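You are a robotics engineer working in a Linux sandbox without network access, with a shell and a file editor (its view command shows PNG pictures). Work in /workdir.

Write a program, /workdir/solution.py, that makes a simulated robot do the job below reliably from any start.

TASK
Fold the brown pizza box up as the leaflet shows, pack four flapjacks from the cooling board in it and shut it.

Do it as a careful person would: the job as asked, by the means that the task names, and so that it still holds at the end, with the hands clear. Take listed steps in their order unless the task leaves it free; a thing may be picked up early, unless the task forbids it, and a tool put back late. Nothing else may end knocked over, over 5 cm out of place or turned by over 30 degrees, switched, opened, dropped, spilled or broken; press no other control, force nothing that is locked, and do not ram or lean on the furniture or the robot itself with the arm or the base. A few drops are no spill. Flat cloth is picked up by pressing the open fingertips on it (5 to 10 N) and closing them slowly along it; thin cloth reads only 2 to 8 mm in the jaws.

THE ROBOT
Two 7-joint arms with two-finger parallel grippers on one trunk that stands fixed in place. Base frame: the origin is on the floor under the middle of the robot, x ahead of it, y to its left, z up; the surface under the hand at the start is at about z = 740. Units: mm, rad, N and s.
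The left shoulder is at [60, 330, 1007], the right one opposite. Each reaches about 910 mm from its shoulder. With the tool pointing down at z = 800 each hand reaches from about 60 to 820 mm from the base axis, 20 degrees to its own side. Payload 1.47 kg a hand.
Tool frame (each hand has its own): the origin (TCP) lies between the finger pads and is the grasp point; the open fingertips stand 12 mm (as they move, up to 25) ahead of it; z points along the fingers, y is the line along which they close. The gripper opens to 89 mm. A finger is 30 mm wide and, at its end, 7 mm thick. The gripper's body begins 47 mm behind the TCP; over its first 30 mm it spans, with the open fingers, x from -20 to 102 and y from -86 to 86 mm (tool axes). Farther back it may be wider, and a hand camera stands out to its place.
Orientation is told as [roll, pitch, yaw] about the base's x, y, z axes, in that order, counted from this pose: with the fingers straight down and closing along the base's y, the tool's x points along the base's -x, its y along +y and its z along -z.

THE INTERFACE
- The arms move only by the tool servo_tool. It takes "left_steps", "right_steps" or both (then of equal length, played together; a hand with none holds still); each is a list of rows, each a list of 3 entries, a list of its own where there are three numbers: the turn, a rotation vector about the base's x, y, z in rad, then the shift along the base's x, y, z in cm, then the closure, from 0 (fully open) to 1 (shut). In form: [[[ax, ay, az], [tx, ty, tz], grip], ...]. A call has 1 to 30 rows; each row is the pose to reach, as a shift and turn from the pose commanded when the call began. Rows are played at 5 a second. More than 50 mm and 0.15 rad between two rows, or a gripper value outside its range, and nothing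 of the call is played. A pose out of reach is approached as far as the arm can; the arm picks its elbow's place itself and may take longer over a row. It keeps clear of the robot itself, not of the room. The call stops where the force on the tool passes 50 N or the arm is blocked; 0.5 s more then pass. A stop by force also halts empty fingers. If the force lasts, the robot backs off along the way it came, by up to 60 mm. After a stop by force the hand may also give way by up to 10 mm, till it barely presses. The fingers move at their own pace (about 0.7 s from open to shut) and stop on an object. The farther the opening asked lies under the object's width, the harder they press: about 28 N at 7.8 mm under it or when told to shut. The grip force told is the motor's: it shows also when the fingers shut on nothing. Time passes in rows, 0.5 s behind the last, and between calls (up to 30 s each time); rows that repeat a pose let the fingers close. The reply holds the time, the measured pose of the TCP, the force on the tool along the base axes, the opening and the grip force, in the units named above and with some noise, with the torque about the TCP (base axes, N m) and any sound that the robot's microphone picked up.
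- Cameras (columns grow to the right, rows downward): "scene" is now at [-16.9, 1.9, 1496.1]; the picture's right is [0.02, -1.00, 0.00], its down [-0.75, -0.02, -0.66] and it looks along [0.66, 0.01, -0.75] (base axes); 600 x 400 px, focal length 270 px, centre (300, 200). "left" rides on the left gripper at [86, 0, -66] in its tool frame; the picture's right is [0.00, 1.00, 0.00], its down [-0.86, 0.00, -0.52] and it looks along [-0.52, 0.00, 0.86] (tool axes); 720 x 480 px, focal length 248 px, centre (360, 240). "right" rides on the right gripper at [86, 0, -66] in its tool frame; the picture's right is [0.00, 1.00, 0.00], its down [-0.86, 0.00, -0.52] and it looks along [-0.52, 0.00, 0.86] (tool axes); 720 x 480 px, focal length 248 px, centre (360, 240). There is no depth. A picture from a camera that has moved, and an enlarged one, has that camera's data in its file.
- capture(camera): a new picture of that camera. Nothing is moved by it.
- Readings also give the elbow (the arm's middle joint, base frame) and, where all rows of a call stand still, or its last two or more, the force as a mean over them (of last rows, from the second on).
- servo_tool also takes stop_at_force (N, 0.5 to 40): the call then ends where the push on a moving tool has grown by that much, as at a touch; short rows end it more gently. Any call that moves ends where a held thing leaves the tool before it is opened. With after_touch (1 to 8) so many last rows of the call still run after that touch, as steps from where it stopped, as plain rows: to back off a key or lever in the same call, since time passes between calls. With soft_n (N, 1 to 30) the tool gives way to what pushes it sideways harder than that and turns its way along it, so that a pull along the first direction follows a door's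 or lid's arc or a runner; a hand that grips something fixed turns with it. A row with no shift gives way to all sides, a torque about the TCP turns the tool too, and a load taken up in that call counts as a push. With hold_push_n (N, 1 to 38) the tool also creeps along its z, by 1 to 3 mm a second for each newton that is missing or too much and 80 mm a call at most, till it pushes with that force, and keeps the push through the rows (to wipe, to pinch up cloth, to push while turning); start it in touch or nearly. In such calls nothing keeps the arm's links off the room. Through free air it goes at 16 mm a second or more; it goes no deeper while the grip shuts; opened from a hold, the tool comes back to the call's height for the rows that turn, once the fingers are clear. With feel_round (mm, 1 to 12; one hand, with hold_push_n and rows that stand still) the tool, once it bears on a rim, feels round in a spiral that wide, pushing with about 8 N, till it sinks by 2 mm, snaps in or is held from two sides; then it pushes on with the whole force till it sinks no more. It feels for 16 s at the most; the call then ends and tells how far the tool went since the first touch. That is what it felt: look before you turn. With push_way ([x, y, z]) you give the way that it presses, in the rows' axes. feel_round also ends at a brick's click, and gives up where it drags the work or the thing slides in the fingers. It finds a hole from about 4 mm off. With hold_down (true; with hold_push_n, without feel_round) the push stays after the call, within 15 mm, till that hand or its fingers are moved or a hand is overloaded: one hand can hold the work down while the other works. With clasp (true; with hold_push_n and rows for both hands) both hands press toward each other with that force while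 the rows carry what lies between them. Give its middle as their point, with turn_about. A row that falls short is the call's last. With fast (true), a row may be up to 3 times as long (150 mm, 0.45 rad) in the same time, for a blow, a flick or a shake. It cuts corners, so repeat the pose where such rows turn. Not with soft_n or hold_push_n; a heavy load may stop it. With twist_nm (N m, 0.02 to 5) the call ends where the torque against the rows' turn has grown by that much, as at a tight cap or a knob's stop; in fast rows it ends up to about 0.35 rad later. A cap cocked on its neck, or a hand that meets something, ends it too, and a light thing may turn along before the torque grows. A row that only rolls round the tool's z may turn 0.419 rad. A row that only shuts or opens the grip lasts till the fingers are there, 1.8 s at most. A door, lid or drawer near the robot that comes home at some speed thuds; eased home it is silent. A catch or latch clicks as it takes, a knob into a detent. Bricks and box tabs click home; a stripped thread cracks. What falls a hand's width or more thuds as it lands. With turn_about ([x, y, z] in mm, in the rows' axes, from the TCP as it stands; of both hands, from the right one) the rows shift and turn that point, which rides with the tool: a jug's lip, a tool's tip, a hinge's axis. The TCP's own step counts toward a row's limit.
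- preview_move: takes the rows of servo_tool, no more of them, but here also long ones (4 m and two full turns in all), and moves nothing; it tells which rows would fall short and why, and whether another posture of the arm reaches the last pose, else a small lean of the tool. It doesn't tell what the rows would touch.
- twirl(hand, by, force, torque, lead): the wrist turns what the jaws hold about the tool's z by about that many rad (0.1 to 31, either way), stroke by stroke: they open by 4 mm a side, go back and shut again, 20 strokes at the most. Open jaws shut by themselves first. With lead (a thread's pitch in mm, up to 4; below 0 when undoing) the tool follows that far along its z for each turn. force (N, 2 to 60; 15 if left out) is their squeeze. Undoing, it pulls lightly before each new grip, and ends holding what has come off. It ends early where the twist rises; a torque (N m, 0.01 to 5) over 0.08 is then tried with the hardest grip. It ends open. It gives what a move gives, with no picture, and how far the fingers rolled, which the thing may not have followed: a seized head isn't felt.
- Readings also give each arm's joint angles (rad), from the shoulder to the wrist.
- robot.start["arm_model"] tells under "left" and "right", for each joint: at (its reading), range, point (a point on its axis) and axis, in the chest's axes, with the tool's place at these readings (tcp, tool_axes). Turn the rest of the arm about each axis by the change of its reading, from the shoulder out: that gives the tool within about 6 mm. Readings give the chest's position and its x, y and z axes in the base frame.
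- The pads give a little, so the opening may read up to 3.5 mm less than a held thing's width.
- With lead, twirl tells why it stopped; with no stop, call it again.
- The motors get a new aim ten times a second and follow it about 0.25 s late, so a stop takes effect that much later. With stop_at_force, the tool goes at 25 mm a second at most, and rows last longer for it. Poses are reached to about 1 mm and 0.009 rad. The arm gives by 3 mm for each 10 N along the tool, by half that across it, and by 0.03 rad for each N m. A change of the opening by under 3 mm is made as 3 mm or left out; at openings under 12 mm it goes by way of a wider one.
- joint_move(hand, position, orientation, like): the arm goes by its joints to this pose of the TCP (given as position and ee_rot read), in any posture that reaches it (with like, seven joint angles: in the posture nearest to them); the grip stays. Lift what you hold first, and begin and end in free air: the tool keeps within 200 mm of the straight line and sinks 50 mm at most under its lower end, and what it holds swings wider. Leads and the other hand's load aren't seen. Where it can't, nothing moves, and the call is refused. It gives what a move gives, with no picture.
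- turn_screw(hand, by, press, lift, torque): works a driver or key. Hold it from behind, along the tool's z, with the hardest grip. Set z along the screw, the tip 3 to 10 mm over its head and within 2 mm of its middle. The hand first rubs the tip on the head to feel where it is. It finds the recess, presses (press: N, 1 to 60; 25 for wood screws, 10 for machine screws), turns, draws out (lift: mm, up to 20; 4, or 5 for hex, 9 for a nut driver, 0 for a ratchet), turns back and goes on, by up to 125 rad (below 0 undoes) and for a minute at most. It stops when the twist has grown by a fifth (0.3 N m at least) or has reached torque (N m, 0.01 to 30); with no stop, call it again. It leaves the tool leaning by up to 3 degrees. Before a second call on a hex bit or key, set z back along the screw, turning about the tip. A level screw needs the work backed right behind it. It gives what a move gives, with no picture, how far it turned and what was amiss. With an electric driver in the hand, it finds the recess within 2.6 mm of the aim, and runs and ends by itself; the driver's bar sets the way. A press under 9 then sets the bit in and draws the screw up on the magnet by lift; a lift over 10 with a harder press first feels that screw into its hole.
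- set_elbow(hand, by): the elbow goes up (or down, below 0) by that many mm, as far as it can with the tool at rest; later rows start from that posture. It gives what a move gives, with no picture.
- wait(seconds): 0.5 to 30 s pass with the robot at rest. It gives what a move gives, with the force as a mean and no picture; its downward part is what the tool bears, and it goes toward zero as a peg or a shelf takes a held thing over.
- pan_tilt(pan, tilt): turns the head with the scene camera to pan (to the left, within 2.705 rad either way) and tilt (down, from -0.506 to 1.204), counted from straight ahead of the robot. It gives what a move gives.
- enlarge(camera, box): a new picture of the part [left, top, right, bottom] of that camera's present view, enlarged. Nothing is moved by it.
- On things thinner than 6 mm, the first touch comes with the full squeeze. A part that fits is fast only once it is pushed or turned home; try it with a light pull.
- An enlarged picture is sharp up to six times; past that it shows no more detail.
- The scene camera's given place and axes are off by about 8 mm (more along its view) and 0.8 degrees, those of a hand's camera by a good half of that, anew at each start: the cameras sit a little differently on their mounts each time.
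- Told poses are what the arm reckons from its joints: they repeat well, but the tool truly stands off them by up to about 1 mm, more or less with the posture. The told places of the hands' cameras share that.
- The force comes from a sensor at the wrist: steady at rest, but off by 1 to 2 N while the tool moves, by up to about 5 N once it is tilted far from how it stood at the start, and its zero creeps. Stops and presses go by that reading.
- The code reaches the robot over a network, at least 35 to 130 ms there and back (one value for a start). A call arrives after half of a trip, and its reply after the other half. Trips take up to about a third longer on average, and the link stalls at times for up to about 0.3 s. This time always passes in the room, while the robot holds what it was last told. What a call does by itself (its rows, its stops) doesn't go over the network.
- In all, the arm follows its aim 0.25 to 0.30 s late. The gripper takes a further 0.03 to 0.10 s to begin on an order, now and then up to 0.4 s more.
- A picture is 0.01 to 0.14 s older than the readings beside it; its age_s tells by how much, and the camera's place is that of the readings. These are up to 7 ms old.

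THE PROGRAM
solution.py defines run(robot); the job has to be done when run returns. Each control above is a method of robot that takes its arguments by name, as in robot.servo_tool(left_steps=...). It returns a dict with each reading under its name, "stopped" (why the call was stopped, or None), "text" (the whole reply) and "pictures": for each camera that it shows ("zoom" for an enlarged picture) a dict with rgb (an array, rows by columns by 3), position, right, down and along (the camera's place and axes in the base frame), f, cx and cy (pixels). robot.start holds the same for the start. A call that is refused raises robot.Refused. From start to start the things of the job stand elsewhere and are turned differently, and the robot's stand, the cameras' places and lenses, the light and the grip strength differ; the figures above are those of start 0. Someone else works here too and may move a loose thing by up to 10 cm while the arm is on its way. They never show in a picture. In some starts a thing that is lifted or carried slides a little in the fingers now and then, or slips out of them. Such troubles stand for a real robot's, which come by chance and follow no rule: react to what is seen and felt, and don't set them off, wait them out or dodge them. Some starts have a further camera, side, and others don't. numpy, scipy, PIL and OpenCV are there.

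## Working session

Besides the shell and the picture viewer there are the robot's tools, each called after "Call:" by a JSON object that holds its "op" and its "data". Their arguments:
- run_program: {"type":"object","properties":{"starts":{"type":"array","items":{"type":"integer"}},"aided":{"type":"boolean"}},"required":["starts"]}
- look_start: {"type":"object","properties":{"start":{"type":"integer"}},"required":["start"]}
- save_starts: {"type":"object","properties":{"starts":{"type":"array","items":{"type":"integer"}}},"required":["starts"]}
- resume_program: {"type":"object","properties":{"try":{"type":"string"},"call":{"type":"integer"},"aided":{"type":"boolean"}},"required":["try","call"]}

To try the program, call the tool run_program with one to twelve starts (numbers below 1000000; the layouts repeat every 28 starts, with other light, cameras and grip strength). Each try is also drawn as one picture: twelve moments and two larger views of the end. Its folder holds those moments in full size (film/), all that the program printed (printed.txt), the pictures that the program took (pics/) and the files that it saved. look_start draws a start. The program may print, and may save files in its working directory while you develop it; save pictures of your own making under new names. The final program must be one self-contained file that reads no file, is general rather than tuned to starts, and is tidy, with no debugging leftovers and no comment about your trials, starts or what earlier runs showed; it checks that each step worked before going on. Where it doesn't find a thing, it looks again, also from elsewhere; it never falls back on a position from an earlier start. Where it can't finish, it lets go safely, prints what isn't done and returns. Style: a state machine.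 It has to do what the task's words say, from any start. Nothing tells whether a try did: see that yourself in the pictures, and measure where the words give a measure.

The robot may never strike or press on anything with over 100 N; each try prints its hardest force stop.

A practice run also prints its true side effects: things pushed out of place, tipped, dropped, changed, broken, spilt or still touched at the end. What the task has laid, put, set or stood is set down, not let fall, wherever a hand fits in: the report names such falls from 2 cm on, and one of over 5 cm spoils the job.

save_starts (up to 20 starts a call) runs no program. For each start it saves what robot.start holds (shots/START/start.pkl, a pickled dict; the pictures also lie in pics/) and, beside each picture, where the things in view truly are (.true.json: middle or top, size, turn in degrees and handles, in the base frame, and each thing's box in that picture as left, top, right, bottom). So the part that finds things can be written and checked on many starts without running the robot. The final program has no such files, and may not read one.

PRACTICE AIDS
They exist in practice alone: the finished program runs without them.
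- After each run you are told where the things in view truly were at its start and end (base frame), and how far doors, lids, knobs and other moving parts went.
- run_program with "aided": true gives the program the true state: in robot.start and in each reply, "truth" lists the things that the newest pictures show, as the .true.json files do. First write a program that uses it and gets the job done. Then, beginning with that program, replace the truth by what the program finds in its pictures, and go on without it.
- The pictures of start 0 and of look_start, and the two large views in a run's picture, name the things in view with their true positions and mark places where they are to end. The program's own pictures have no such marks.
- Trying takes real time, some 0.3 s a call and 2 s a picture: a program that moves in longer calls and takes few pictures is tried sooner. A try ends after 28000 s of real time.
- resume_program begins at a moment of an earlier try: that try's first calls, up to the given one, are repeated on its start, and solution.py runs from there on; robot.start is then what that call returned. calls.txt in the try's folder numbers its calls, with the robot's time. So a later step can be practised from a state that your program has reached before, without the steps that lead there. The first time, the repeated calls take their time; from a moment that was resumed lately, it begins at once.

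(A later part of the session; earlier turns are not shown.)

```bash
cd /workdir; cat src/b_vision.py
```

```text
# ---------------------------------------------------------------- vision

CARD_FROM_TABLE = vec(0.37, -0.07)      # step in (log red/green, log blue/green)
MAP_STEP = 3.0
MAP_ORIGIN = vec(180, -750)
MAP_SHAPE = (300, 480)


def map_points(height):
    """The world points of the overhead map's cells at this height over the table."""
    cells = np.stack(np.meshgrid(*map(np.arange, MAP_SHAPE), indexing='ij'), -1)
    return np.dstack([MAP_ORIGIN + cells * MAP_STEP, np.full(MAP_SHAPE, TABLE + height)])


def map_cells(points):
    return (np.asarray(points)[..., :2] - MAP_ORIGIN) / MAP_STEP


def sample(image, pixels):
    """The image's values at these (column, row) places, 0 outside it."""
    grid = (np.asarray(pixels).reshape(-1, pixels.shape[-2], 2) - 0.5).astype(np.float32)
    values = cv2.remap(image, grid[..., 0], grid[..., 1], cv2.INTER_LINEAR)
    return values.reshape(pixels.shape[:-1] + image.shape[2:])


def fill_hulls(shape, outlines):
    mask = np.zeros(shape, np.uint8)
    for outline in outlines:
        hull = cv2.convexHull(np.clip(outline, -5000, 5000).astype(np.float32))
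        cv2.fillConvexPoly(mask, np.round(hull * 16).astype(np.int32), 1, shift=4)
    return mask


class Camera:
    """What is learnt about one camera: how it sits on its mount and how it shows table and card."""

    def __init__(self, turn_doubt, shift_doubt):
        self.mount = np.zeros(7)        # turn, shift and the focal length's error in per cent
        self.doubt = vec(*[turn_doubt] * 3, *[shift_doubt] * 3, 1.5)
        self.table = self.card = None
        self.settled = False

    def guess_colours(self, chroma, bright):
        a, b = chroma[::3, ::3].transpose(2, 0, 1)
        lit = bright[::3, ::3] > 35
        green = lit & (a < 0) & (b < 0) & (a + b < -0.22) & (b > -0.45)
        if green.mean() > 0.025:
            self.table = np.median(chroma[::3, ::3][green], 0)
        if self.table is None:
            raise Trouble('the table is not in view')
        guess = self.table + CARD_FROM_TABLE
        brown = lit & (np.hypot(a - guess[0], b - guess[1]) < 0.07)
        if brown.sum() > 500:
            self.card = np.median(chroma[::3, ::3][brown], 0)
        elif self.card is None:
            self.card = guess

    def settle_colours(self, views, box):
        """Take the colours for good from the blank and the table round it."""
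        card, table = [], []
        for view in views:
            if view.camera is self:
                inside, lit = view.silhouette(box), view.bright > 35
                around = cv2.dilate(inside, np.ones((41, 41), np.uint8))
                card.append(view.chroma[(inside > 0) & lit])
                table.append(view.chroma[(around > inside) & lit & (view.evidence < -0.5)])
        self.card, self.table = np.median(np.vstack(card), 0), np.median(np.vstack(table), 0)
        self.settled = True


class View:
    """A picture. `brown` runs from 0 on the table to 1 on card; `plain` marks pixels that are either.

    `evidence` speaks for card (1) or table (-1); `floor` marks the dull brown past the table's edge.
    """

    def __init__(self, camera, picture, edge=0.0):
        self.camera = camera
        self.position = vec(*picture['position'])
        self.axes = np.array([picture[k] for k in ('right', 'down', 'along')], float)
        self.f, self.middle = picture['f'], vec(picture['cx'], picture['cy'])
        rgb = cv2.GaussianBlur(np.asarray(picture['rgb'], np.float32), (0, 0), 0.7) + 4
        self.shape = rgb.shape[:2]
        self.bright = rgb.mean(2)
        self.chroma = np.log(rgb[..., ::2] / rgb[..., 1:2])
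        self.darkest = rgb.min(2)
        if not camera.settled:
            camera.guess_colours(self.chroma, self.bright)
        span = camera.card - camera.table
        self.brown = ((self.chroma[..., 0] - camera.table[0]) / span[0]).astype(np.float32)
        blue = self.chroma[..., 1] - camera.table[1] - self.brown * span[1]
        shade = 0.25 * np.clip(self.brown, 0, 1)
        self.plain = ((blue < 0.08) & (blue > -0.08 - shade) & (self.bright > 22)).astype(np.float32)
        self.evidence = self.plain * np.clip(4 * self.brown - 2, -1, 1)
        card, beyond = self.evidence > 0.5, self.beyond(edge)
        lit = np.percentile(self.bright[card & ~beyond], 80) if (card & ~beyond).any() else 0
        self.floor = beyond & (self.brown > 0.7) & (self.bright > 22) & ((blue > 0.08) | (self.bright < 0.7 * lit))
        self.evidence[self.floor] = 0

    def frame(self, mount):
        """The camera's true place and its axes as rows."""
        return self.position + mount[3:6] @ self.axes, from_rotvec(np.radians(mount[:3])) @ self.axes

    def beyond(self, edge):
        """Marks the pixels that look past a table's edge which runs at this x."""
        place, axes = self.frame(self.camera.mount)
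        normal = axes @ vec(place[2] - TABLE, 0, edge - place[0])
        rows, columns = np.indices(self.shape)
        return (columns - self.middle[0]) * normal[0] + (rows - self.middle[1]) * normal[1] + self.f * normal[2] < 0

    def project(self, points, mount=None):
        mount = self.camera.mount if mount is None else mount
        place, axes = self.frame(mount)
        local = (np.asarray(points) - place) @ axes.T
        return self.middle + self.f * (1 + mount[6] / 100) * local[..., :2] / np.maximum(local[..., 2:], 10)

    def scale(self, point):
        """Pixels to the millimetre at this point."""
        place, axes = self.frame(self.camera.mount)
        return self.f / max((point - place) @ axes[2], 50)

    def ripple(self):
        """The contrast of fine detail round each pixel."""
        shades = np.log(self.darkest + 10)
        return cv2.blur(abs(shades - cv2.GaussianBlur(shades, (0, 0), 2)), (3, 3))

    def speckle(self):
        """How mottled the picture is round each pixel; thin lines count for little."""
        return cv2.medianBlur(np.clip(2000 * self.ripple(), 0, 255).astype(np.uint8), 11).astype(np.float32)

    def oats(self):
        """How much each pixel speaks for (1) or against (-1) a flapjack, and for or against its top.

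        A flapjack is yellower than card and mottled; its top is bright as well.
        """
        shades = np.clip(70 * np.log(self.darkest + 10) - 150, 0, 255).astype(np.uint8)
        mottle = cv2.blur(cv2.absdiff(shades, cv2.medianBlur(shades, 11)).astype(np.float32), (5, 5))
        yellow = self.camera.card.sum() - self.chroma.sum(2)
        lit = np.clip((self.bright / np.median(self.bright[self.evidence < -0.5]) - 0.7) / 0.1, -1, 1)
        speckle = np.clip((self.speckle() - 45) / 15, -1, 1)
        body = np.maximum((yellow - 0.035) / 0.03 + np.clip((mottle - 2.5) / 2, -0.5, 1),
                          np.minimum.reduce([speckle, lit, (yellow + 0.02) / 0.03, (self.brown - 0.8) / 0.1]))
        body = np.where(self.brown > 0.6, np.clip(body, -1, 1), -1)
        top = np.clip(lit + np.minimum(speckle, 0), -1, body)
        return [(votes * (self.bright > 22)).astype(np.float32) for votes in (body, top)]

    def overhead(self, image, height=CARD / 2):
        return sample(image, self.project(map_points(height)))

    def shadow(self, thing):
        """The part of the overhead map that the thing hides from this camera."""
        place = self.frame(self.camera.mount)[0]
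        outlines = [place + (p - place) * ((TABLE + CARD / 2 - place[2]) / (p[:, 2:] - place[2]))
                    for p in thing.pieces().values()]
        return fill_hulls(MAP_SHAPE, [map_cells(p)[:, ::-1] for p in outlines])

    def silhouette(self, thing):
        return fill_hulls(self.shape, [self.project(p) - 0.5 for p in thing.pieces().values()])


def search(view, box, yaws):
    """Where on the table the box's outline suits the view best, and how well (1 at most)."""
    evidence = view.overhead(view.evidence)
    margin = 130
    padded = cv2.copyMakeBorder(evidence, *[margin] * 4, cv2.BORDER_CONSTANT, value=0)
    best = -math.inf, box
    for yaw in yaws:
        trial = box.changed(x=620.0, y=-100.0, yaw=float(yaw))
        inside = view.shadow(trial)
        around = cv2.dilate(inside, np.ones((11, 11), np.uint8))
        column, row, width, height = cv2.boundingRect(around)
        template = (2.0 * inside - around).astype(np.float32)[row:row + height, column:column + width]
        _, score, _, at = cv2.minMaxLoc(cv2.matchTemplate(padded, template, cv2.TM_CCORR))
        score /= around.sum()
        if score > best[0]:
            best = score, trial.changed(x=trial['x'] + (at[1] - margin - row) * MAP_STEP,
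                                        y=trial['y'] + (at[0] - margin - column) * MAP_STEP)
    return best[1], best[0]


class Outline:
    """Points on a thing's outline in a view, each with the card-to-table edge found within reach of it."""

    def __init__(self, view, thing, reach):
        self.view = view
        corners = thing.corners()
        self.scale = view.scale(corners.mean(0))
        ends, shares, normals = self.spread(thing)
        self.ends, self.shares, self.normals = ends, shares, normals
        run = abs((corners[ends[:, 1]] - corners[ends[:, 0]]) @ thing.axes)
        ways = np.stack([run[:, 0] > run[:, 1], run[:, 0] <= run[:, 1]], 1)
        pixels = view.project(self.points(corners))
        gap = max(3.0, 1.5 * self.scale)
        mask = view.silhouette(thing).astype(np.float32)
        free = sum(sample(mask, pixels + k * gap * normals) for k in (0.7, 1.2, 1.8)) < 0.3
        offsets = np.arange(-math.ceil(reach * self.scale + gap), math.ceil(reach * self.scale + gap) + 1)
        across = pixels[:, None] + offsets[:, None] * normals[:, None]
        brown, plain = sample(view.brown, across), sample(view.plain, across) > 0.9
        k, middle = int(round(gap)), len(offsets) // 2
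        here, beyond = brown[:, k:-k - 1], brown[:, k + 1:-k]
        edge = ((here >= 0.5) & (beyond < 0.5) & (brown[:, :-2 * k - 1] > 0.7) & (brown[:, 2 * k + 1:] < 0.3)
                & plain[:, :-2 * k - 1] & plain[:, 2 * k + 1:])
        where = offsets[k:-k - 1] + (here - 0.5) / np.maximum(here - beyond, 1e-3)
        where = np.where(edge, where, np.inf)
        offset = where[np.arange(len(where)), np.argmin(abs(where), 1)]
        found = free & np.isfinite(offset)
        self.seen = ways[free & plain[:, middle - k] & plain[:, middle + k]].sum(0)
        self.matched = ways[found & (abs(offset) < 2.5 + 1.5 * self.scale)].sum(0)
        self.ends, self.shares, self.normals = ends[found], shares[found], normals[found]
        self.targets = pixels[found] + offset[found, None] * normals[found]

    def spread(self, thing):
        """Points along every piece's hull, as pairs of corners with a share, and their outward normals."""
        ends, shares, normals, first = [], [], [], 0
        for piece in thing.pieces().values():
            pixels = self.view.project(piece)
            hull = cv2.convexHull(pixels.astype(np.float32), returnPoints=False)[:, 0]
            for a, b in zip(hull, np.roll(hull, -1)):
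                along, length = pixels[b] - pixels[a], np.linalg.norm(piece[b] - piece[a])
                if length < 12 or np.linalg.norm(along) < 6:
                    continue
                normal = vec(along[1], -along[0]) / np.linalg.norm(along)
                normal *= np.sign(normal @ (pixels[a] - pixels.mean(0)))
                for share in np.linspace(4, length - 4, int(min(length, np.linalg.norm(along)) / 4)) / length:
                    ends.append((first + a, first + b))
                    shares.append(share)
                    normals.append(normal)
            first += len(piece)
        return np.array(ends), np.array(shares)[:, None], np.array(normals)

    def points(self, corners):
        return corners[self.ends[:, 0]] * (1 - self.shares) + corners[self.ends[:, 1]] * self.shares

    def misses(self, corners, mount=None):
        """How far each point lies from its edge, in mm."""
        pixels = self.view.project(self.points(corners), mount)
        return ((pixels - self.targets) * self.normals).sum(1) / self.scale


def fit(views, box, folds=(), cameras=(), reaches=(25, 12, 6, 3)):
    """Fit the box's place, the named folds and the mounts of these cameras to the outlines in the views.

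    Returns the box and the outlines that it then has.
    """
    names = ['x', 'y', 'yaw', *folds]
    for reach in reaches:
        outlines = [Outline(view, box, reach) for view in views]
        start = vec(*[box[name] for name in names])

        def unpack(numbers):
            mounts = dict(zip(cameras, numbers[len(names):].reshape(-1, 7)))
            return box.changed(**dict(zip(names, numbers))), mounts

        def misses(numbers):
            trial, mounts = unpack(numbers)
            corners = trial.corners()
            gaps = np.concatenate([outline.misses(corners, mounts.get(outline.view.camera)) for outline in outlines])
            softened = np.sign(gaps) * np.sqrt(np.log1p((5 * gaps / reach) ** 2)) * reach / 5
            return np.concatenate([softened / 3, (numbers[:len(names)] - start) / 40,
                                   *[mount / camera.doubt for camera, mount in mounts.items()]])

        result = least_squares(misses, np.concatenate([start, *[camera.mount for camera in cameras]]),
                               x_scale='jac', max_nfev=20)
        box, mounts = unpack(result.x)
        for camera, mount in mounts.items():
            camera.mount = mount
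    return box, [Outline(view, box, reaches[-1]) for view in views]


def fit_folds(views, box, names):
    """Try the named folds through their range for the angles at which the model covers card and little else."""
    def worth(trial):
        covered = sum(cv2.sumElems((view.evidence - view.floor) * view.silhouette(trial))[0] for view in views)
        return covered - sum(abs(trial[name] - box[name]) for name in names)

    best, least = box, {name: -36 if name in EARS else 0 for name in names}
    for name in names:
        group = [n for n in (PANELS[name].parent, name) if n in names]
        coarse = itertools.product(*[range(least[n], 103, 6 * len(group)) for n in group])
        best = max([best, *(best.changed(**dict(zip(group, angles))) for angles in coarse)], key=worth)
        for step in 4, 2, 1:
            fine = itertools.product(*[(best[n], max(best[n] - step, least[n]), best[n] + step) for n in group])
            best = max([best.changed(**dict(zip(group, angles))) for angles in fine], key=worth)
    return best


def ear_angle(view, box, name):
    """The angle of an ear that stands over other card, told by the flutes that show along its upper edge."""
    def contrast(angle):
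        corners = box.changed(**{name: angle}).pieces()[name].reshape(2, -1, 3).mean(0)
        rim = np.vstack([np.linspace(corners[1], corners[2], 15)[2:], np.linspace(corners[2], corners[3], 8)[1:]])
        return sample(ripple, view.project(rim)).mean()

    ripple = view.ripple()
    return max(range(56, 121, 2), key=contrast)


def find_again(view, box, folds):
    """Where the box is and how the named folds stand, be it that the box has moved or that they have."""
    yaws = box['yaw'] + np.arange(-45, 46, 3)
    shapes = [fit_folds([view], place, folds) for place in (box, search(view, box, yaws)[0])]
    return max((search(view, shape, yaws) for shape in shapes), key=lambda found: found[1])[0]


def agree(outlines):
    """Whether the model lies on the edges that the views show, on those across it as on those along it."""
    matched, seen = sum(o.matched for o in outlines), sum(o.seen for o in outlines)
    return matched.sum() >= 40 and all(matched >= 0.4 * seen - 3)


def fit_flapjack(view, body, top, jack):
    """Shift and turn the flapjack until its silhouette and its top hold as much of their evidence as they can."""
    def worth(trial):
        pixels = view.project(trial.corners()) - 0.5
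        covered = body[fill_hulls(view.shape, [pixels]) > 0].sum() + top[fill_hulls(view.shape, [pixels[4:]]) > 0].sum()
        return covered - trial.distance(jack) * view.scale(jack.world((0, 0, 0))) ** 2

    def climb(trial):
        best = worth(trial)
        for step in 4, 4, 2, 2, 1, 1, 0.5:
            for name, change in itertools.product(('x', 'y', 'yaw'), (step, -step)):
                while (score := worth(moved := trial.changed(**{name: trial[name] + change}))) > best:
                    best, trial = score, moved
        return best, trial

    return max((climb(jack.changed(yaw=jack['yaw'] + turn)) for turn in (0, 45, 90, 135)), key=lambda c: c[0])[1]


def find_flapjacks(view, height):
    """The flapjacks in the view, taken to lie at this height."""
    (body, top), found = view.oats(), []
    for _ in range(12):
        patches = cv2.blur(view.overhead(top, height + FLAPJACK[2]), (11, 11))
        if patches.max() < 0.4:
            break
        x, y = MAP_ORIGIN + MAP_STEP * vec(*np.unravel_index(patches.argmax(), MAP_SHAPE))
        jack = fit_flapjack(view, body, top, Flapjack(x=x, y=y, z=height))
        face = view.project(jack.world([[(u, v, FLAPJACK[2]) for u in range(-20, 21, 4)] for v in range(-15, 16, 3)]))
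        shades = sample(view.darkest, face)
        if shades.min() > 15 and np.median(abs(np.diff(shades))) > 3 and sample(top, face).mean() > 0.5:
            found.append(jack)
        top[cv2.dilate(fill_hulls(view.shape, [view.project(jack.corners()[4:])]), np.ones((3, 3), np.uint8)) > 0] = -1
    return found


def covered_floor(view, box):
    """The (x, y) in the tray, one for each 4 square mm, at which the top of a flapjack shows."""
    grid = np.stack(np.meshgrid(np.arange(-74, 75, 2), np.arange(-60, 69, 2), [CARD + FLAPJACK[2]]), -1)[:, :, 0]
    covered = (sample(view.oats()[1], view.project(box.world(grid))) > 0.3).astype(np.uint8)
    covered = cv2.morphologyEx(covered, cv2.MORPH_CLOSE, np.ones((2, 2), np.uint8))
    return grid[cv2.morphologyEx(covered, cv2.MORPH_OPEN, np.ones((7, 7), np.uint8)) > 0][:, :2]


class Room:
    """The table's near edge and how far each place on the table is from everything but the box."""

    def __init__(self, view, box):
        evidence = view.overhead(view.evidence, 0)
        green = cv2.morphologyEx((evidence < -0.5).astype(np.uint8), cv2.MORPH_OPEN, np.ones((3, 3), np.uint8))
        hidden = cv2.dilate(view.shadow(box), np.ones((5, 5), np.uint8))
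        hidden |= cv2.dilate(hidden, np.ones((25, 25), np.uint8)) & (view.overhead(view.bright, 0) < 45)
        nearest = [np.argmax(column) for column in green.T if column.sum() > 40]
        if len(nearest) < 60:
            raise Trouble("the table's edge is not in view")
        row = int(np.percentile(nearest, 30))
        self.edge = MAP_ORIGIN[0] + (row - 0.5) * MAP_STEP
        taken = (1 - (green | hidden)).astype(np.uint8)
        taken[:row + 4] = 0
        taken = cv2.morphologyEx(taken, cv2.MORPH_OPEN, np.ones((4, 4), np.uint8))
        self.distance = cv2.distanceTransform(1 - taken, cv2.DIST_L2, 5) * MAP_STEP
        self.distance -= cv2.distanceTransform(taken, cv2.DIST_L2, 5) * MAP_STEP

    def clearance(self, points):
        cells = np.clip(np.round(map_cells(points)).astype(int), 0, np.array(MAP_SHAPE) - 1)
        return self.distance[cells[..., 0], cells[..., 1]]
```

```bash
cd /workdir; cat src/c_arms.py; cat src/d_plans.py
```

```text
# ---------------------------------------------------------------- arms

OPEN = 88.8
FINGERS_DOWN = np.diag([-1.0, 1.0, -1.0])
NO_LEAN = np.zeros(3)
POSTURE = [-1.7, 1.2, 2.1, 2.1, -0.95, 1.9, 1.2]     # elbow out to the side, wrist in mid range
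WRIST_PLAY = 134        # how far left of the line from its shoulder a hand can face, clear of the wrist's stop


def swing(lean):
    return from_rotvec(np.radians(np.cross(UP, lean)))


class Pose(namedtuple('Pose', 'tcp facing lean width')):
    """A hand's pose: `facing` is the heading of its camera side, `lean` the way and angle that its body leans."""

    @classmethod
    def from_reading(cls, position, euler, width):
        axes = Rotation.from_euler('xyz', euler).as_matrix() @ FINGERS_DOWN
        body = -axes[:, 2]
        lean = way(heading(body)) * math.degrees(math.acos(min(body[2], 1)))
        return cls(vec(*position), heading(swing(lean).T @ axes[:, 0]), lean, width)

    @property
    def axes(self):
        return swing(self.lean) @ about(UP, self.facing - 180) @ FINGERS_DOWN

    def tip(self, finger=None):
        """The point between the fingertips, or the end of the pad that lies in the direction `finger`."""
        axes = self.axes
        side = 0 if finger is None else np.sign(axes[:, 1] @ finger)
        length = np.interp(self.width, [0, 18, 44.8, 70, OPEN], [24.5, 25, 23.4, 18.7, 12.4])
        return self.tcp + axes @ vec(0, side * self.width / 2, length)

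    def shifted(self, by):
        return self._replace(tcp=self.tcp + by)

    def opened(self, width):
        return self._replace(width=width)

    def tip_at(self, point, finger=None):
        return self.shifted(point - self.tip(finger))

    def rows_to(self, goal, step, turn):
        """Evenly spaced poses up to the goal. The facing never passes behind, where the wrist has its stop."""
        swept = math.hypot(goal.facing - self.facing, np.linalg.norm(goal.lean - self.lean))
        count = max(1, math.ceil(max(np.linalg.norm(goal.tcp - self.tcp) / step, swept / turn) - 1e-6))
        return [Pose(*[a + (b - a) * k / count for a, b in zip(self[:3], goal[:3])], goal.width)
                for k in range(1, count + 1)]


class Hand:
    def __init__(self, arms, name, side):
        self.arms, self.name, self.side = arms, name, side
        self.camera = Camera(0.5, 4)
        self.shoulder = vec(60, 330 * side, 1007)
        self.parked = Pose(vec(370, 470 * side, 1050), 45 * side, NO_LEAN, OPEN)
        self.pose = self.aim = self.force = self.grip = None
        self.holding = self.loaded = False

    def read(self, reply):
        self.pose = Pose.from_reading(*[reply[f'{self.name}_{key}'] for key in ('position', 'ee_rot', 'width')])
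        self.force, self.grip = vec(*reply[f'{self.name}_force']), reply[f'{self.name}_grip_force']

    def take_stock(self):
        """Count further moves from where the hand is now."""
        self.aim = self.pose.opened(self.aim.width)

    def go(self, *poses, **options):
        return self.arms.go({self: poses}, **options)

    def overstretch(self, pose):
        """By how much the pose lies beyond the arm's reach."""
        tool = pose.axes[:, 2]
        wrist = pose.tcp - 246.8 * tool - self.shoulder
        along = wrist @ tool
        return math.hypot(along, np.linalg.norm(wrist - along * tool) - 76) - 640

    def within_reach(self, pose, finger=None):
        """The pose with as much more lean toward the shoulder as the arm needs to get its fingertips there."""
        home, tip = way(heading(self.shoulder - pose.tcp)), pose.tip(finger)
        for _ in range(45):
            if self.overstretch(pose) < 0:
                break
            pose = pose._replace(lean=pose.lean + home).tip_at(tip, finger)
        return pose

    def pointing(self, point, facing, lean=NO_LEAN, width=0.0, finger=None):
        """The pose with the fingertips, or the pad that lies in the direction `finger`, at this point."""
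        return self.within_reach(Pose(np.zeros(3), wrap(facing), lean, width).tip_at(point, finger), finger)

    def at(self, box, point, facing, toward=0, lean=0, width=0.0, finger=None):
        """The same with the point and all headings given in the box frame."""
        yaw = box['yaw']
        return self.pointing(box.world(point), facing + yaw, lean * way(toward + yaw), width,
                             None if finger is None else way(finger + yaw))

    def above(self, pose, height):
        """The pose raised until the fingertips are at least this high over the table."""
        return self.within_reach(pose.shifted(UP * max(0, TABLE + height - pose.tip()[2])))

    def via(self, pose, height):
        """A path to the pose that crosses at this height."""
        return [self.above(self.aim, height), self.above(pose, height), pose]

    def press(self, force, rows=6, shift=0.0):
        """Press down with this force and keep it up while the other hand works."""
        self.go(self.aim.shifted(shift), dwell=rows - 1, hold_push_n=force, hold_down=True, push_way=[0, 0, -1])

    def hold(self, force, pull=0.0):
        """Press down on what is just below, and ease the sideways push that comes with it."""
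        for _ in range(3):
            self.press(force)
            if self.force[2] > 0.7 * force:
                self.press(force, 4, 0.6 * (self.force * vec(1, 1, 0) + pull))
                self.holding = True
                return
        raise Trouble(f'the {self.name} hand finds nothing to hold down')

    def grip_gently(self, span):
        """Shut on something soft of about this width, a millimetre further each time, until it is just held."""
        for width in span - 2.8 - np.arange(4):
            self.go(self.aim.opened(width + 6.8), dwell=2)
            self.go(self.aim.opened(width), dwell=3)
            if self.grip > 2.5:
                self.loaded = True
                break
        return self.loaded

    def lift_off(self, height=45):
        width, self.holding = self.aim.width, False
        lifted = self.within_reach(self.aim._replace(tcp=self.pose.tcp + UP * height))
        self.go(lifted.opened(min(width + 6, OPEN) if width else 0), step=15, dwell=1, slack=20)
        self.take_stock()

    def let_go(self):
        """Set down or release whatever the hand has, wherever it is, and draw back along the fingers."""
        self.take_stock()
        carries, self.loaded = self.loaded, False
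        if self.holding:
            self.lift_off()
        if carries:
            self.go(self.aim.shifted(UP * (TABLE - self.aim.tip()[2])), step=2, stop_at_force=3)
        if carries or 3 < self.pose.width < 32:
            self.go(self.aim.opened(max(self.pose.width + 8, 32)), dwell=2)
        if self.aim.tip()[2] < TABLE + 110:
            self.draw_back(45)

    def draw_back(self, by):
        self.go(self.within_reach(self.aim.shifted(-by * self.aim.axes[:, 2])), step=20, slack=20)

    def park(self):
        self.go(self.above(self.aim, 150), self.parked, slack=60)
        self.take_posture()

    def take_posture(self):
        """Go by the joints to the parked pose, in the posture that leaves them most play."""
        self.aim = self.parked.opened(self.aim.width)
        euler = Rotation.from_matrix(self.aim.axes @ FINGERS_DOWN).as_euler('xyz')
        self.arms.read(self.arms.robot.joint_move(hand=self.name, position=self.aim.tcp.tolist(),
                                                  orientation=euler.tolist(), like=POSTURE))


class Arms:
    """Plays paths of poses on the robot and keeps the newest readings."""

    def __init__(self, robot):
        self.robot = robot
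        self.left, self.right = self.hands = Hand(self, 'left', 1), Hand(self, 'right', -1)
        self.clicks = 0
        self.read(robot.start)
        for hand in self.hands:
            hand.aim = hand.pose

    def read(self, reply):
        self.clicks += reply['text'].count('click')
        for hand in self.hands:
            hand.read(reply)

    def go(self, paths, step=45, turn=8, dwell=0, slack=8, **options):
        """Move the hands through their poses, `step` mm and `turn` degrees a row at most.

        A hand may end `slack` mm short of its pose. Returns whether the move ended at a touch (see stop_at_force).
        """
        rows = {hand: [row for a, b in zip([hand.aim, *poses], poses) for row in a.rows_to(b, step, turn)]
                for hand, poses in paths.items()}
        count = max(map(len, rows.values())) + dwell
        rows = {hand: path + path[-1:] * (count - len(path)) for hand, path in rows.items()}
        for first in range(0, count, 30):
            stopped = self.play({hand: path[first:first + 30] for hand, path in rows.items()}, slack, options)
            if not stopped:
                continue
            if 'stop_at_force' in options and 'changed by' in stopped:
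                return True
            if 'held thing left' not in stopped:
                raise Trouble(stopped.split(';')[0])
            if self.left.loaded:
                self.left.loaded = False
                raise Trouble('the flapjack has slipped out')
            first += int(re.search(r'row (\d+)', stopped)[1]) - 1
            return self.go({hand: path[first:] for hand, path in rows.items()}, step, turn, 0, slack, **options)
        return False

    def play(self, rows, slack, options):
        steps = {f'{hand.name}_steps': [[to_rotvec(pose.axes @ hand.aim.axes.T).tolist(),
                                         ((pose.tcp - hand.aim.tcp) / 10).tolist(),
                                         float(np.clip(1 - pose.width / OPEN, 0, 1))] for pose in path]
                 for hand, path in rows.items()}
        reply = self.robot.servo_tool(**steps, **options)
        self.read(reply)
        short = []
        for hand, path in rows.items():
            hand.aim = path[-1]
            if reply['stopped']:
                hand.take_stock()
            elif 'hold_push_n' in options:
                hand.aim = hand.aim._replace(tcp=hand.pose.tcp)
            elif f'{hand.name} hand out of reach' in reply['text']:
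                if np.linalg.norm(hand.pose.tcp - hand.aim.tcp) > slack:
                    short.append(hand.name)
                if np.linalg.norm(hand.pose.tcp - hand.aim.tcp) > 8:
                    hand.take_stock()
        if short:
            raise Trouble(f'the {short[0]} hand does not get there')
        return reply['stopped']
# ---------------------------------------------------------------- paths

WORK_YAW = 180
FINGER_ROOM = [(-150, 20, 0), (-150, 50, 0), (-137, 222, 0)]
PRESS_SPOTS = {'inner wall': (0, -160), 'flap': (0, 290), 'base': (0, -45), 'lid': (0, 225),
               **{f'{which} {name}': (sign * x, y) for which, sign in SIDES.items()
                  for name, x, y in (('side', 112, 0), ('wing', 97, 215),
                                     ('front ear', 106, -108), ('back ear', 106, 105))}}


def plan_route(room, box, left_most):
    """Places through which the box is slid to where it is worked on, clear of everything else.

    That place is as far to the left as there is room, and either well inside the table or so close to its edge
    that the near side and wing stick out over it.
    """
    work_x = max(room.edge + 165, 505) if room.edge < 390 else room.edge + 98
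    xs = work_x + 10 * np.arange(-16, 20)
    xs = xs[(xs > room.edge + 70) & (xs < room.edge + 300)]
    spots = np.array([(x, y) for x in xs for y in np.arange(-380, 50, 10)])
    shares = np.linspace(0, 1, 13)[:, None, None]
    outline = np.vstack([(piece + shares * (np.roll(piece, 1, 0) - piece)).reshape(-1, 3)
                         for piece in box.changed(x=0, y=0, yaw=0).pieces().values()])
    outline = np.unique(np.round(outline / 4) * vec(4, 4, 0), axis=0)
    fingers = FINGER_ROOM + [(x, outline[:, 1].min() - 12, 0) for x in (-15, 0, 15)]

    def crowding(points, yaw, wanted):
        clearance = room.clearance(spots[:, None] + (points @ about(UP, yaw).T)[:, :2]).min(1)
        return np.maximum(wanted - clearance, 0) ** 2

    turn = (WORK_YAW - box['yaw'] + 120) % 360 - 120
    yaws = box['yaw'] + turn * np.pad(np.linspace(0, 1, 2 + int(abs(turn) / 6)), 3, 'edge')
    hop = ((spots[:, None] - spots) ** 2).sum(2)
    hop = np.where(hop < 50 ** 2, hop / 50, 1e9)
    cost, parents = ((spots - vec(box['x'], box['y'])) ** 2).sum(1) / 10, []
    for yaw in yaws:
        total = cost[:, None] + hop
        parents.append(total.argmin(0))
        overhang = room.edge + 60 - (spots[:, 0] - 60 * sin(yaw))
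        cost = total.min(0) + 3 * crowding(outline, yaw, 18) + np.maximum(overhang, 0) ** 2
    cost += (spots[:, 0] - work_x) ** 2 + 4 * abs(spots[:, 1] - left_most)
    cost += 10 * crowding(np.vstack([outline, fingers]), WORK_YAW, 28)
    route, index = [], cost.argmin()
    for yaw, parent in zip(yaws[::-1], parents[::-1]):
        route.insert(0, box.changed(x=spots[index, 0], y=spots[index, 1], yaw=yaw))
        index = parent[index]
    return route


def press_spots(arms, room, stroke):
    """The best places on the flat panels for the left and the right hand to slide the box along, if there are any."""
    box, best = stroke[0], (-math.inf, None)
    if abs(stroke[-1]['yaw'] - box['yaw']) > 76:
        return None
    spots = [vec(*spot, 0) for name, spot in PRESS_SPOTS.items() if abs(box[name]) + abs(box[PANELS[name].parent]) < 4]
    tracks = [np.array([place.world(spot) for place in stroke]) for spot in spots]
    for left, right in itertools.permutations(range(len(spots)), 2):
        gap = tracks[left] - tracks[right]
        stretch = max(np.linalg.norm((tracks[k] - hand.shoulder)[:, :2], axis=1).max()
                      for k, hand in zip((left, right), arms.hands))
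        inset = min(tracks[left][:, 0].min(), tracks[right][:, 0].min()) - room.edge
        if np.linalg.norm(gap[0]) > 210 and gap[:, 1].min() > 130 and inset > 25 and stretch < 770:
            score = np.linalg.norm(gap[0]) + min(gap[:, 1].min(), 280) + min(inset, 60) - 2 * max(stretch - 680, 0)
            best = max(best, (score, (left, right)), key=lambda entry: entry[0])
    return best[1] and [spots[k] for k in best[1]]


class Crease:
    """Poses of a hand in the plane across a crease, u outward from it and z up. The outer pad does the work."""

    def __init__(self, hand, box, name, offset, facing):
        panel = PANELS[name]
        self.hand, self.facing, self.length = hand, facing + box['yaw'], panel.length
        self.origin = box.world((*(panel.crease[:2] + offset), 0))
        self.out = box.axes @ panel.out
        self.depth, self.on_table, self.resting = 0.0, True, hand.force

    def pose(self, u, z, lean=3, width=OPEN):
        return self.hand.pointing(self.origin + u * self.out + (z + self.depth) * UP,
                                  self.facing, lean * self.out, width, self.out)

    def arc(self, angle, radius, lean=3):
        return self.pose(radius * cos(angle), radius * sin(angle), lean)

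    def on_face(self, angle, radius, width=OPEN):
        """The pad's end on the outer face of the panel when that stands at this angle."""
        half = CARD / 2
        return self.pose(radius * cos(angle) + half * sin(angle), half + radius * sin(angle) - half * cos(angle),
                         width=width)

    def push(self):
        return (self.hand.force - self.resting) @ self.out

    def feel_table(self):
        """Touch the table beside the panel's edge and count heights from there; beyond its edge, go a little deeper."""
        self.depth = 0.0
        self.hand.go(*self.hand.via(self.pose(self.length + 8, 6), 70))
        self.on_table = self.hand.go(self.pose(self.length + 8, -3.5), step=2, stop_at_force=3)
        self.depth, self.resting = self.hand.pose.tip(self.out)[2] - TABLE, self.hand.force
        if self.depth > 3:
            raise Trouble('a finger lands on something beside the box')

    def lean_on_edge(self, force, dig):
        """Slide the pad against the panel's edge; returns the u at which it pushes with this force."""
        for more in range(3):
            self.feel_table()
            u, z = self.length - 0.8 * force - more, -dig - more
            self.hand.go(self.pose(self.length + 4, z), self.pose(u, z), self.pose(u, 2.2 - more), step=4, dwell=1)
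            if self.push() > 0.3 * force:
                return u - np.clip((force - self.push()) / 1.1, -3, 4)
        raise Trouble("the finger does not catch the panel's edge")

    def prise(self):
        """Lift the panel's edge by friction, so far that it stays clear of the table afterwards."""
        for _ in range(3):
            u = self.lean_on_edge(12.5, 0.5)
            self.hand.go(self.pose(u, 2), self.arc(11, u), self.arc(22, u), step=6, dwell=1)
            u += np.clip((self.push() - 10) / 1.3, 0, 4)
            self.hand.go(self.arc(33, u), self.arc(44, u), step=6, dwell=1)
            pad = self.hand.pose.tip(self.out) - self.origin
            lag = 40 - heading((pad @ self.out, pad[2] - CARD / 2))
            self.hand.go(self.arc(44 + np.clip(lag, 0, 12), u), step=6, dwell=2)
            if self.push() > 2:
                self.depth *= self.on_table
                return
        raise Trouble("the panel's edge slips off the finger")


def lid_point(back, lid, radius, off=0.0):
    """The (y, z) that lies this far along the lid and this far off its outer face, with its creases at these angles."""
    hinge = vec(76.5 + 48.1 * cos(back), CARD / 2 + 48.1 * sin(back))
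    return hinge + radius * vec(cos(back + lid), sin(back + lid)) + off * vec(sin(back + lid), -cos(back + lid))


def flap_point(lid, flap, radius, off=CARD / 2):
    """The same for the flap, with the back wall upright."""
    return lid_point(90, lid, 143.1) + lid_point(90, lid + flap, radius, off) - lid_point(90, 0, 0)


def free_spot(covered, span):
    """Where in the tray a flapjack held across this span, and the fingers beside it, have most room."""
    half = vec(span + 20, FLAPJACK[:2].sum() - span + 4) / 2
    spots = np.array([(x, y) for x in range(-44, 45, 2) for y in range(-44, 47, 2)
                      if abs(x) + half[0] < 75 and abs(y - 2) + half[1] < 68])
    overlap = 4 * (abs(spots[:, None] - covered) < half).all(2).sum(1)
    astray = np.hypot(abs(spots[:, 0]) - 9 - span / 2, abs(spots[:, 1] - 2) - 30)
    return spots[np.argmin(overlap + 12 * astray - np.sign(spots[:, 1]))]


class Grasp:
    """A way for a hand to take a flapjack: across which of its sides, and with how much lean about the closing axis."""

    def __init__(self, hand, jack, quarter):
        self.jack, self.facing = jack, wrap(jack['yaw'] + 90 * quarter)
        self.span = FLAPJACK[1 - quarter % 2]
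        self.distance = math.dist((jack['x'], jack['y']), hand.shoulder[:2])
        self.lean = next((lean for lean in range(41) if hand.overstretch(self.over(jack, 40, lean)) < -4), math.inf)

    def over(self, jack, height, lean=None):
        """The open hand with its lowest corner this high over the flapjack's underside."""
        lean = self.lean if lean is None else lean
        facing = self.facing + jack['yaw'] - self.jack['yaw']
        tip = jack.world((0, 0, height + 15 * sin(lean)))
        return Pose(tip, facing, -lean * way(facing), self.span + 16).tip_at(tip)

    def crowding(self, jacks):
        """From 0 to 1, how much other flapjacks are in the way of the open fingers."""
        middle, along, across = self.jack.world((0, 0, 0)), way(self.facing), way(self.facing + 90)
        corners = [middle + u * along + side * (self.span / 2 + v) * across
                   for u in (-15, 0, 15) for v in (8, 17) for side in (-1, 1)]
        gaps = [(abs(jack.local(corners)) - FLAPJACK / 2)[:, :2].max(1).min()
                for jack in jacks if jack.distance(self.jack) > 30]
        return np.clip(1 - min(gaps, default=5) / 5, 0, 1)

    def cost(self, jacks, failed):
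        """Far flapjacks go first, while the tray has room for a leaning hand."""
        repeats = sum(other.jack.distance(self.jack) < 20 and other.jack['z'] == self.jack['z']
                      and other.span == self.span for other in failed)
        return (self.lean + 0.6 * self.span + abs(self.facing - 70) / 40 - 0.5 * self.distance
                + 100 * self.crowding(jacks) + 60 * repeats + 400 * (abs(self.facing) > 130))
```

```bash
cd /workdir; cat src/a_geom.py; sed -n 314,402p src/e_job.py; cat t24.py; cat dev/r4.py; cat b.sh
```

```text
"""Fold a flat pizza box up, pack four flapjacks in it and shut it.

Lengths are in mm, forces in N and angles in degrees unless a name says otherwise.
The box frame has its origin on the table under the middle of the base and y toward the lid.
The box is worked on with its lid to the robot's right, so that its +x side is the near one.
"""
import itertools
import math
import re
from collections import Counter, namedtuple
from enum import Enum

import cv2
import numpy as np
from scipy.optimize import least_squares
from scipy.spatial.transform import Rotation

TABLE = 740.0
UP = np.array([0.0, 0.0, 1.0])


class Trouble(Exception):
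    """A step did not go as it should."""


# ---------------------------------------------------------------- geometry

def vec(*values):
    return np.array(values, float)


def sin(angle):
    return math.sin(math.radians(angle))


def cos(angle):
    return math.cos(math.radians(angle))


def heading(direction):
    return math.degrees(math.atan2(direction[1], direction[0]))


def way(angle):
    return vec(cos(angle), sin(angle), 0)


def wrap(angle, period=360):
    return (angle + period / 2) % period - period / 2


def from_rotvec(rotvec):
    return Rotation.from_rotvec(rotvec).as_matrix()


def to_rotvec(matrix):
    return Rotation.from_matrix(matrix).as_rotvec()


def about(axis, angle):
    return from_rotvec(np.asarray(axis, float) * math.radians(angle))


# ---------------------------------------------------------------- the things

CARD = 3.0
SIDES = {'far': -1, 'near': 1}
EARS = [f'{which} {end} ear' for end in ('back', 'front') for which in SIDES]
NEAR, BACK, FAR, FRONT = 0, 90, 180, -90        # headings in the box frame
FLAPJACK = vec(52, 42, 18)
BOARD_HEIGHT = 10.0

Panel = namedtuple('Panel', 'parent crease out length outline')


def strip(half_a, y_a, half_b, y_b):
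    return [(-half_a, y_a), (half_a, y_a), (half_b, y_b), (-half_b, y_b)]


def blank_panels():
    """The panels of the flat blank, parents first: a point of each crease and the way out from it."""
    panels = {
        'base': (None, (0, 76.5), (0, -1), 153, strip(81.5, -76.5, 81.5, 76.5)),
        'front wall': ('base', (0, -76.5), (0, -1), 48.1, strip(82, -76.5, 82, -124.6)),
        'wall top': ('front wall', (0, -124.6), (0, -1), 6.9, strip(79, -124.6, 79, -131.5)),
        'inner wall': ('wall top', (0, -131.5), (0, -1), 46, strip(79, -131.5, 76, -177.5)),
        'back wall': (None, (0, 76.5), (0, 1), 48.1, strip(82, 76.5, 82, 124.6)),
        'lid': ('back wall', (0, 124.6), (0, 1), 143.1, strip(77.3, 124.6, 77.3, 267.7)),
        'flap': ('lid', (0, 267.7), (0, 1), 39.8, strip(72, 267.7, 60.7, 307.5)),
    }
    for name, s in SIDES.items():
        def mirrored(*points):
            return [(s * x, y) for x, y in points]
        side = f'{name} side'
        panels[side] = ('base', (s * 81.5, 0), (s, 0), 48.5,
                        mirrored((81.5, -73.3), (130, -73.3), (130, 73.3), (81.5, 73.3)))
        panels[f'{name} front ear'] = (side, (0, -73.3), (0, -1), 60.2, mirrored(
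            (84.5, -73.3), (127.7, -73.3), (127.7, -113.5), (117.7, -133.5), (84.5, -133.5)))
        panels[f'{name} back ear'] = (side, (0, 73.3), (0, 1), 55.4, mirrored(
            (84.5, 73.3), (127.7, 73.3), (127.7, 108.7), (117.7, 128.7), (84.5, 128.7)))
        panels[f'{name} wing'] = ('lid', (s * 77.3, 0), (s, 0), 39.7, mirrored(
            (77.3, 128.5), (93, 137), (106, 151), (117, 175), (117, 246), (77.3, 261)))
        panels[f'{name} tab'] = ('inner wall', (0, -177.5), (0, -1), 3,
                                 mirrored((28, -177.5), (61, -177.5), (59, -180.5), (30, -180.5)))
    return {name: Panel(parent, vec(*crease, CARD / 2), vec(*out, 0), length, vec(*outline))
            for name, (parent, crease, out, length, outline) in panels.items()}


PANELS = blank_panels()


def prism(outline, height):
    return np.array([(x, y, z) for z in (0, height) for x, y in outline])


class Thing:
    """Something made of convex pieces that stands at x, y and yaw; `values` holds all that can vary."""

    def __init__(self, **values):
        self.values = values

    def changed(self, **values):
        return type(self)(**{**self.values, **values})

    def __getitem__(self, name):
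        return self.values.get(name, 0.0)

    @property
    def axes(self):
        return about(UP, self['yaw'])

    def world(self, points):
        return np.asarray(points, float) @ self.axes.T + vec(self['x'], self['y'], TABLE + self['z'])

    def corners(self):
        return np.vstack(list(self.pieces().values()))

    def local(self, points):
        return (np.asarray(points, float) - self.world(vec(0, 0, 0))) @ self.axes


class Box(Thing):
    """The box. A panel's name gives the angle of its crease, 0 when flat; base and back wall count from the table."""

    def pieces(self):
        frames, pieces = {None: (self.axes, self.world(vec(0, 0, 0)))}, {}
        for name, panel in PANELS.items():
            axes, origin = frames[panel.parent]
            if self[name]:
                fold = about(np.cross(panel.out, UP), self[name])
                axes, origin = axes @ fold, origin + axes @ (panel.crease - fold @ panel.crease)
            frames[name] = axes, origin
            pieces[name] = prism(panel.outline, CARD) @ axes.T + origin
        return pieces


class Flapjack(Thing):
    def pieces(self):
        x, y = FLAPJACK[:2] / 2
        return {'flapjack': self.world(prism(strip(x, -y, x, y), FLAPJACK[2]))}

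    def distance(self, other):
        return math.hypot(other['x'] - self['x'], other['y'] - self['y'])


        hand.go(*[pose(angle) for angle in np.linspace(-30, peak, 12)], step=16, dwell=22)
        hand.go(*[pose(angle) for angle in (peak - 20, peak - 40, 100, 80, 60)], pose(60, 85), step=25)

    def fold_ears(self):
        for end, sign, peak, hand, holder, spot in (('back', 1, 166, self.right, self.left, (-15, -50)),
                                                    ('front', -1, 152, self.left, self.right, (0, 16))):
            names = {name: SIDES[name.split()[0]] for name in EARS if end in name and name not in self.folded}
            if not names:
                continue
            if hand.holding:
                hand.lift_off(60)
            self.hover(hand, (0, 110 * sign), BACK * sign)
            self.hold_down(holder, spot, 50, 30, lean=25 - 5 * sign)
            self.locate(hand)
            for side in names.values():
                self.fold_ear(hand, side, sign, peak)
            self.assume(88 + 4 * sign, *names)
            self.assume(83, 'far side', 'near side')
            self.hover(hand, (0, 80 * sign), BACK * sign)
            self.check(hand, 55, *names)
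        return State.FRONT

    def raise_front(self):
        """Lift the long front panel by its edge, lightly enough that only the crease at the base gives."""
        hand, crease = self.left, Crease(self.left, self.box, 'front wall', (0, 0), FAR)
        crease.length = length = 101
        u = crease.lean_on_edge(5, 0)

        def arc(angle, lean=3, deeper=0):
            radius = u - deeper - min(1.5, angle / 12)
            return crease.pose(radius * cos(angle) + 1.5 * sin(angle), 1 + u * sin(angle), lean)

        hand.go(*[arc(angle) for angle in (4, 8, 12, 15, 15, 11, 7, 4)], arc(3, deeper=-2), arc(2, deeper=-4),
                crease.pose(length + 3, 4), crease.pose(length + 3, 1), crease.pose(u, 1), step=8)
        hand.go(*[arc(a, 3 + min(a, 27), a / 6) for a in np.linspace(4, 70, 14)], step=14, dwell=6)
        hand.go(crease.pose(85, 75, 30), crease.pose(length + 12, 70, 30), step=20)
        self.box = fit_folds([self.see(hand)], self.box.changed(**{'front wall': 30}), ['front wall'])
        if self.box['front wall'] < 15:
            raise Trouble('the front wall stays flat')
        self.assume(30, 'front wall')

    def roll_front(self):
        """Stand the front wall up, back it with one finger and roll the inner wall over with the other."""
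        hand = self.left

        def pose(point, lean, width=0.0):
            return hand.at(self.box, (0, *point), FAR, FRONT, lean, width, BACK)

        def raising(angle, radius):
            along, face = vec(-cos(angle), sin(angle)), vec(-sin(angle), -cos(angle))
            return pose(vec(-76.5, CARD / 2) + radius * along + 7 * face, 50)

        def rolling(slope):
            along, face = vec(cos(slope), sin(slope)), vec(-sin(slope), cos(slope))
            hinge, radius = (-76.5, 30) if slope >= 0 else (-69.6, np.interp(slope, [-60, 0], [36, 23]))
            point = vec(hinge, 49.6) + radius * along + CARD / 2 * face
            span = point - vec(np.interp(slope, [-80, -50], [-79, -83]), np.interp(slope, [-70, 20], [16, 35]))
            lean = min(50, heading(span))
            return pose(point + face * max(0, 7 * sin(slope - lean)), lean, np.linalg.norm(span))

        if self.box['wall top'] < 25:
            hand.go(pose((-195, 60), 45), pose((-185, 24), 50), raising(20, 85))
            hand.go(*[raising(angle, np.interp(angle, [50, 80], [85, 78])) for angle in range(30, 91, 10)], step=14)
            hand.go(*[rolling(slope) for slope in (90, 75, 60, 45)], step=6, turn=4.5, dwell=1)
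        else:
            hand.go(*hand.via(rolling(45).shifted(self.box.axes @ vec(0, -65, 0)), 110))
            hand.go(rolling(45), step=8)
        hand.go(*[rolling(slope) for slope in (30, 15, *range(0, -81, -10))], step=3, turn=3, dwell=1)
        for height in 16, 22, 25, 28:
            hand.go(pose((-73, height), 0), step=5, dwell=5)
            if hand.pose.width < 11.5:
                return
        raise Trouble('the inner wall does not roll over')

    def latch(self):
        """Press the wall top down while the pinch lets the tabs find their slots."""
        left, right = self.left, self.right
        right.lift_off(70)
        way_in = (70, 20, 100), (70, -73, 85), (66, -73, 63)
        right.go(*[right.at(self.box, point, BACK, NEAR, 40) for point in way_in])
        home = self.arms.clicks + 2
        for force in 10, 22, 32:
            right.press(force)
        for width in (14, 18, 0) * 3:
            if self.arms.clicks < home:
                left.go(left.aim.opened(width), dwell=3)
        left.go(left.aim.opened(30), dwell=2)
        right.lift_off(50)
        right.go(right.at(self.box, (70, 60, 120), BACK, NEAR, 20, OPEN))
exec(open('t20.py').read().split("if __name__")[0])
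b0,view=survey('077_start211')
F=dict.fromkeys(('front wall','wall top','inner wall','far side','near side',*EARS),90)
b=Box(x=500,y=-90,yaw=180,**F,**{'back wall':40,'lid':9,'far wing':96,'near wing':96,'flap':68})
for n in (346,371,425,453,477,578):
    v=view(n); bb=b.changed(y=-59 if n<400 else -90); bb,o=fit([v],bb,['back wall','lid']); print(n,'%.0f %.0f'%(bb['x'],bb['y']),agree(o),'cover %.2f'%(len(covered_floor(v,bb))/500))
ims=[]
for n in (484,580,481,410,376):
    v=view(n); body,top=v.oats(); yellow=v.camera.card.sum()-v.chroma.sum(2)
    print(n,[(round(j['x']),round(j['y'])) for j in find_flapjacks(v,10)])
    g=lambda a:np.dstack([np.clip(a,0,255).astype(np.uint8)]*3)
    ims.append(np.hstack([cv2.resize(x,(450,300)) for x in (v.rgb,g(128+127*body),g(128+127*top),g(128+600*yellow))]))
Image.fromarray(np.vstack(ims[:4])).save('/tmp/m6.png')
def run(robot):
    spy = Spy(robot); job = spy.job = Job(spy)
    watch(job, spy, 'locate', 'review')
    def ff(views, box, names, *a, _f=fit_folds, **k):
        r = _f(views, box, names, *a, **k)
        if traceback.extract_stack()[-2].name not in ('review', 'find_again', '<listcomp>'): print(f'#{spy.n}', traceback.extract_stack()[-2].name, *['%s %.0f/%s' % (n, r[n], spy.fresh.get(n, {}).get('now')) for n in names])
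        return r
    globals()['fit_folds'] = ff
    for name in ('survey', 'align', 'fold_sides', 'fold_ears', 'fold_front', 'raise_lid', 'fold_lid_flaps', 'pack', 'shut', 'recover'):
        def staged(_f=getattr(job, name), _n=name):
            job.state = _n; spy.wait(seconds=0.5); tag = _n
            while tag in SNAPS: tag += ':'
            if job.room: snapshot(job, spy, tag)
            print('==', tag, spy.n, 't=%.0f' % spy.t)
            if _n == 'recover':
                job.troubles = getattr(job, 'troubles', 0) + 1
                if job.troubles > MAX_TROUBLES: raise SystemExit
            return _f()
        setattr(job, name, staged)
    if FORCE:
        def checked(*a, _f=job.check):
            _f(*a); job.troubles = -1; job.clear_hands(); job.state = 'recover'; print('  forced review'); job.review()
        job.check = checked
    def looked(_f=job.look_into_tray):
        r = _f(); print('  cover %.2f' % (len(r) / ONE_FLAPJACK), 'true', [(job.box.local(t['centre']).round(), round(wrap(t['yaw'] - job.box['yaw'], 180)), t['tilt']) for t in spy.jacks if abs(job.box.local(t['centre'])).max() < 90]); return r
    job.look_into_tray = looked
    def outside(view, *a, _f=job.outside):
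        r = _f(view, *a); T = [Flapjack(x=t['centre'][0], y=t['centre'][1], yaw=t['yaw']) for t in spy.jacks]
        errs = [(lambda t: '(%.0f %.0f %.0f)' % (j['x'] - t['x'], j['y'] - t['y'], wrap(j['yaw'] - t['yaw'], 180)))(min(T, key=j.distance)) for j in r] if T else len(r)
        print(f'  #{spy.n} jacks', *errs if T else [errs], 'of', len(T)); return r
    job.outside = outside
    def fit2(views, box, *a, _f=fit, **k):
        r = _f(views, box, *a, **k)
        if traceback.extract_stack()[-2].name in ('slide', 'put'): spy.vs(r[0], '  leg to %.0f %s/%s' % (box['yaw'] % 360, sum(o.matched for o in r[1]), sum(o.seen for o in r[1])))
        return r
    globals()['fit'] = fit2
    try:
        if SNAP:
            restore(job, spy, SNAP[1]); first = getattr(job, SNAP[0]); job.survey = first
            pending = job.pending
            def start(): job.pending = pending; return first()
            job.survey = start
        job.run()
    except (Exception, SystemExit):
        print(traceback.format_exc()[-600:])
    job.overview(); spy.vs(job.box, 'end')
    print({k: v['now'] for k, v in spy.parts.items() if 'now' in v})
FORCE = False; MAX_TROUBLES = 3
#!/bin/bash
python3 - "$@" <<'P'
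import sys,glob
s='\n\n\n'.join(open(f).read().strip('\n') for f in sorted(glob.glob('/workdir/src/[a-z]_*.py')))+'\n'
if len(sys.argv)>1: s+=open('/workdir/dev/harness.py').read()+''.join(open(f).read() for f in sys.argv[1:])
compile(s,'solution.py','exec'); open('/workdir/solution.py','w').write(s)
P
```

```bash
cd /workdir; cat ed.py; cat t20.py; ls tries 2>/dev/null | tail -15; ls | head -80
```

```text
class F:
    def __init__(s,p): s.p='/workdir/'+p; s.s=open(s.p).read()
    def rep(s,a,b):
        assert s.s.count(a)==1,(s.s.count(a),a)
        s.s=s.s.replace(a,b); open(s.p,'w').write(s.s)
    def between(s,a,b,new):
        i=s.s.index(a); j=s.s.index(b,i); s.s=s.s[:i]+new+s.s[j:]; open(s.p,'w').write(s.s)
# offline replay of survey calibration + fits for runs without harness
exec(open('tl.py').read())
def survey(run, upto=30):
    fs=sorted([f for f in glob.glob(f'runs/{run}/pics/*.png') if 0<int(os.path.basename(f).split('_')[0])],key=lambda f:int(os.path.basename(f).split('_')[0]))[:10]
    cams={'scene':Camera(.8,8),'left':Camera(.5,4),'right':Camera(.5,4)}; cams['zoom']=cams['scene']
    kind=lambda f:f[:-4].split('_')[-1]
    ov=View(cams['scene'],pic(fs[0])); box,_=fit([ov],search(ov,Box(),range(0,360,4))[0]); room=Room(ov,box)
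    views=[ov]+[View(cams[kind(f)],pic(f),room.edge) for f in fs[1:]]
    C=[cams[k] for k in ('scene','left','right')]
    box,o=fit(views,box,cameras=C,reaches=(40,25,12,6,3))
    for c in C: c.settle_colours(views,box)
    def view(n):
        f=glob.glob(f'runs/{run}/pics/{n:03d}_*.png')[0]; p=pic(f); v=View(cams[kind(f)],p,room.edge); v.rgb=p['rgb']; return v
    return box,view
if __name__=='__main__':
    b0,view=survey('073_start101')
    b=Box(x=560,y=-90,yaw=180,**{'far side':83,'near side':83,**dict.fromkeys(EARS,88)})
    v=view(330); b=search(v,b,range(170,191,2))[0]
    for n in (330,332):
        b,o=fit([view(n)],b); print(n,b['x'],b['y'],b['yaw'],agree(o))
    b=b.changed(**dict.fromkeys(('front wall','wall top','inner wall','far side','near side'),90))
    for n in (360,361,368):
        b,o=fit([view(n)],b); print(n,b['x'],b['y'],b['yaw'],agree(o))
b.sh
col.py
dev
ed.py
endm.py
ev.py
ev2.py
final_075.py
final_077.py
geom.py
last.sh
lay.py
lg.sh
log.txt
mk.sh
mock.py
mont.py
ortho.py
ov.py
ov2.py
pics
pv.py
res.sh
runs
shots
sm.sh
solution.py
src
src_bak1
src_bak2
src_bak3
src_bak4
src_bak5
src_bak6
src_bak7
src_bak8
start0
summ.py
t1.py
t10.py
t11.py
t12.py
t13.py
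t14.py
t15.py
t16.py
t17.py
t18.py
t19.py
t2.py
t20.py
t21.py
t22.py
t23.py
t24.py
t3.py
t4.py
t5.py
t6.py
t7.py
t8.py
t9.py
t_c.py
t_plan.py
t_search.py
tl.py
topd.py
topd2.py
trace.txt
```

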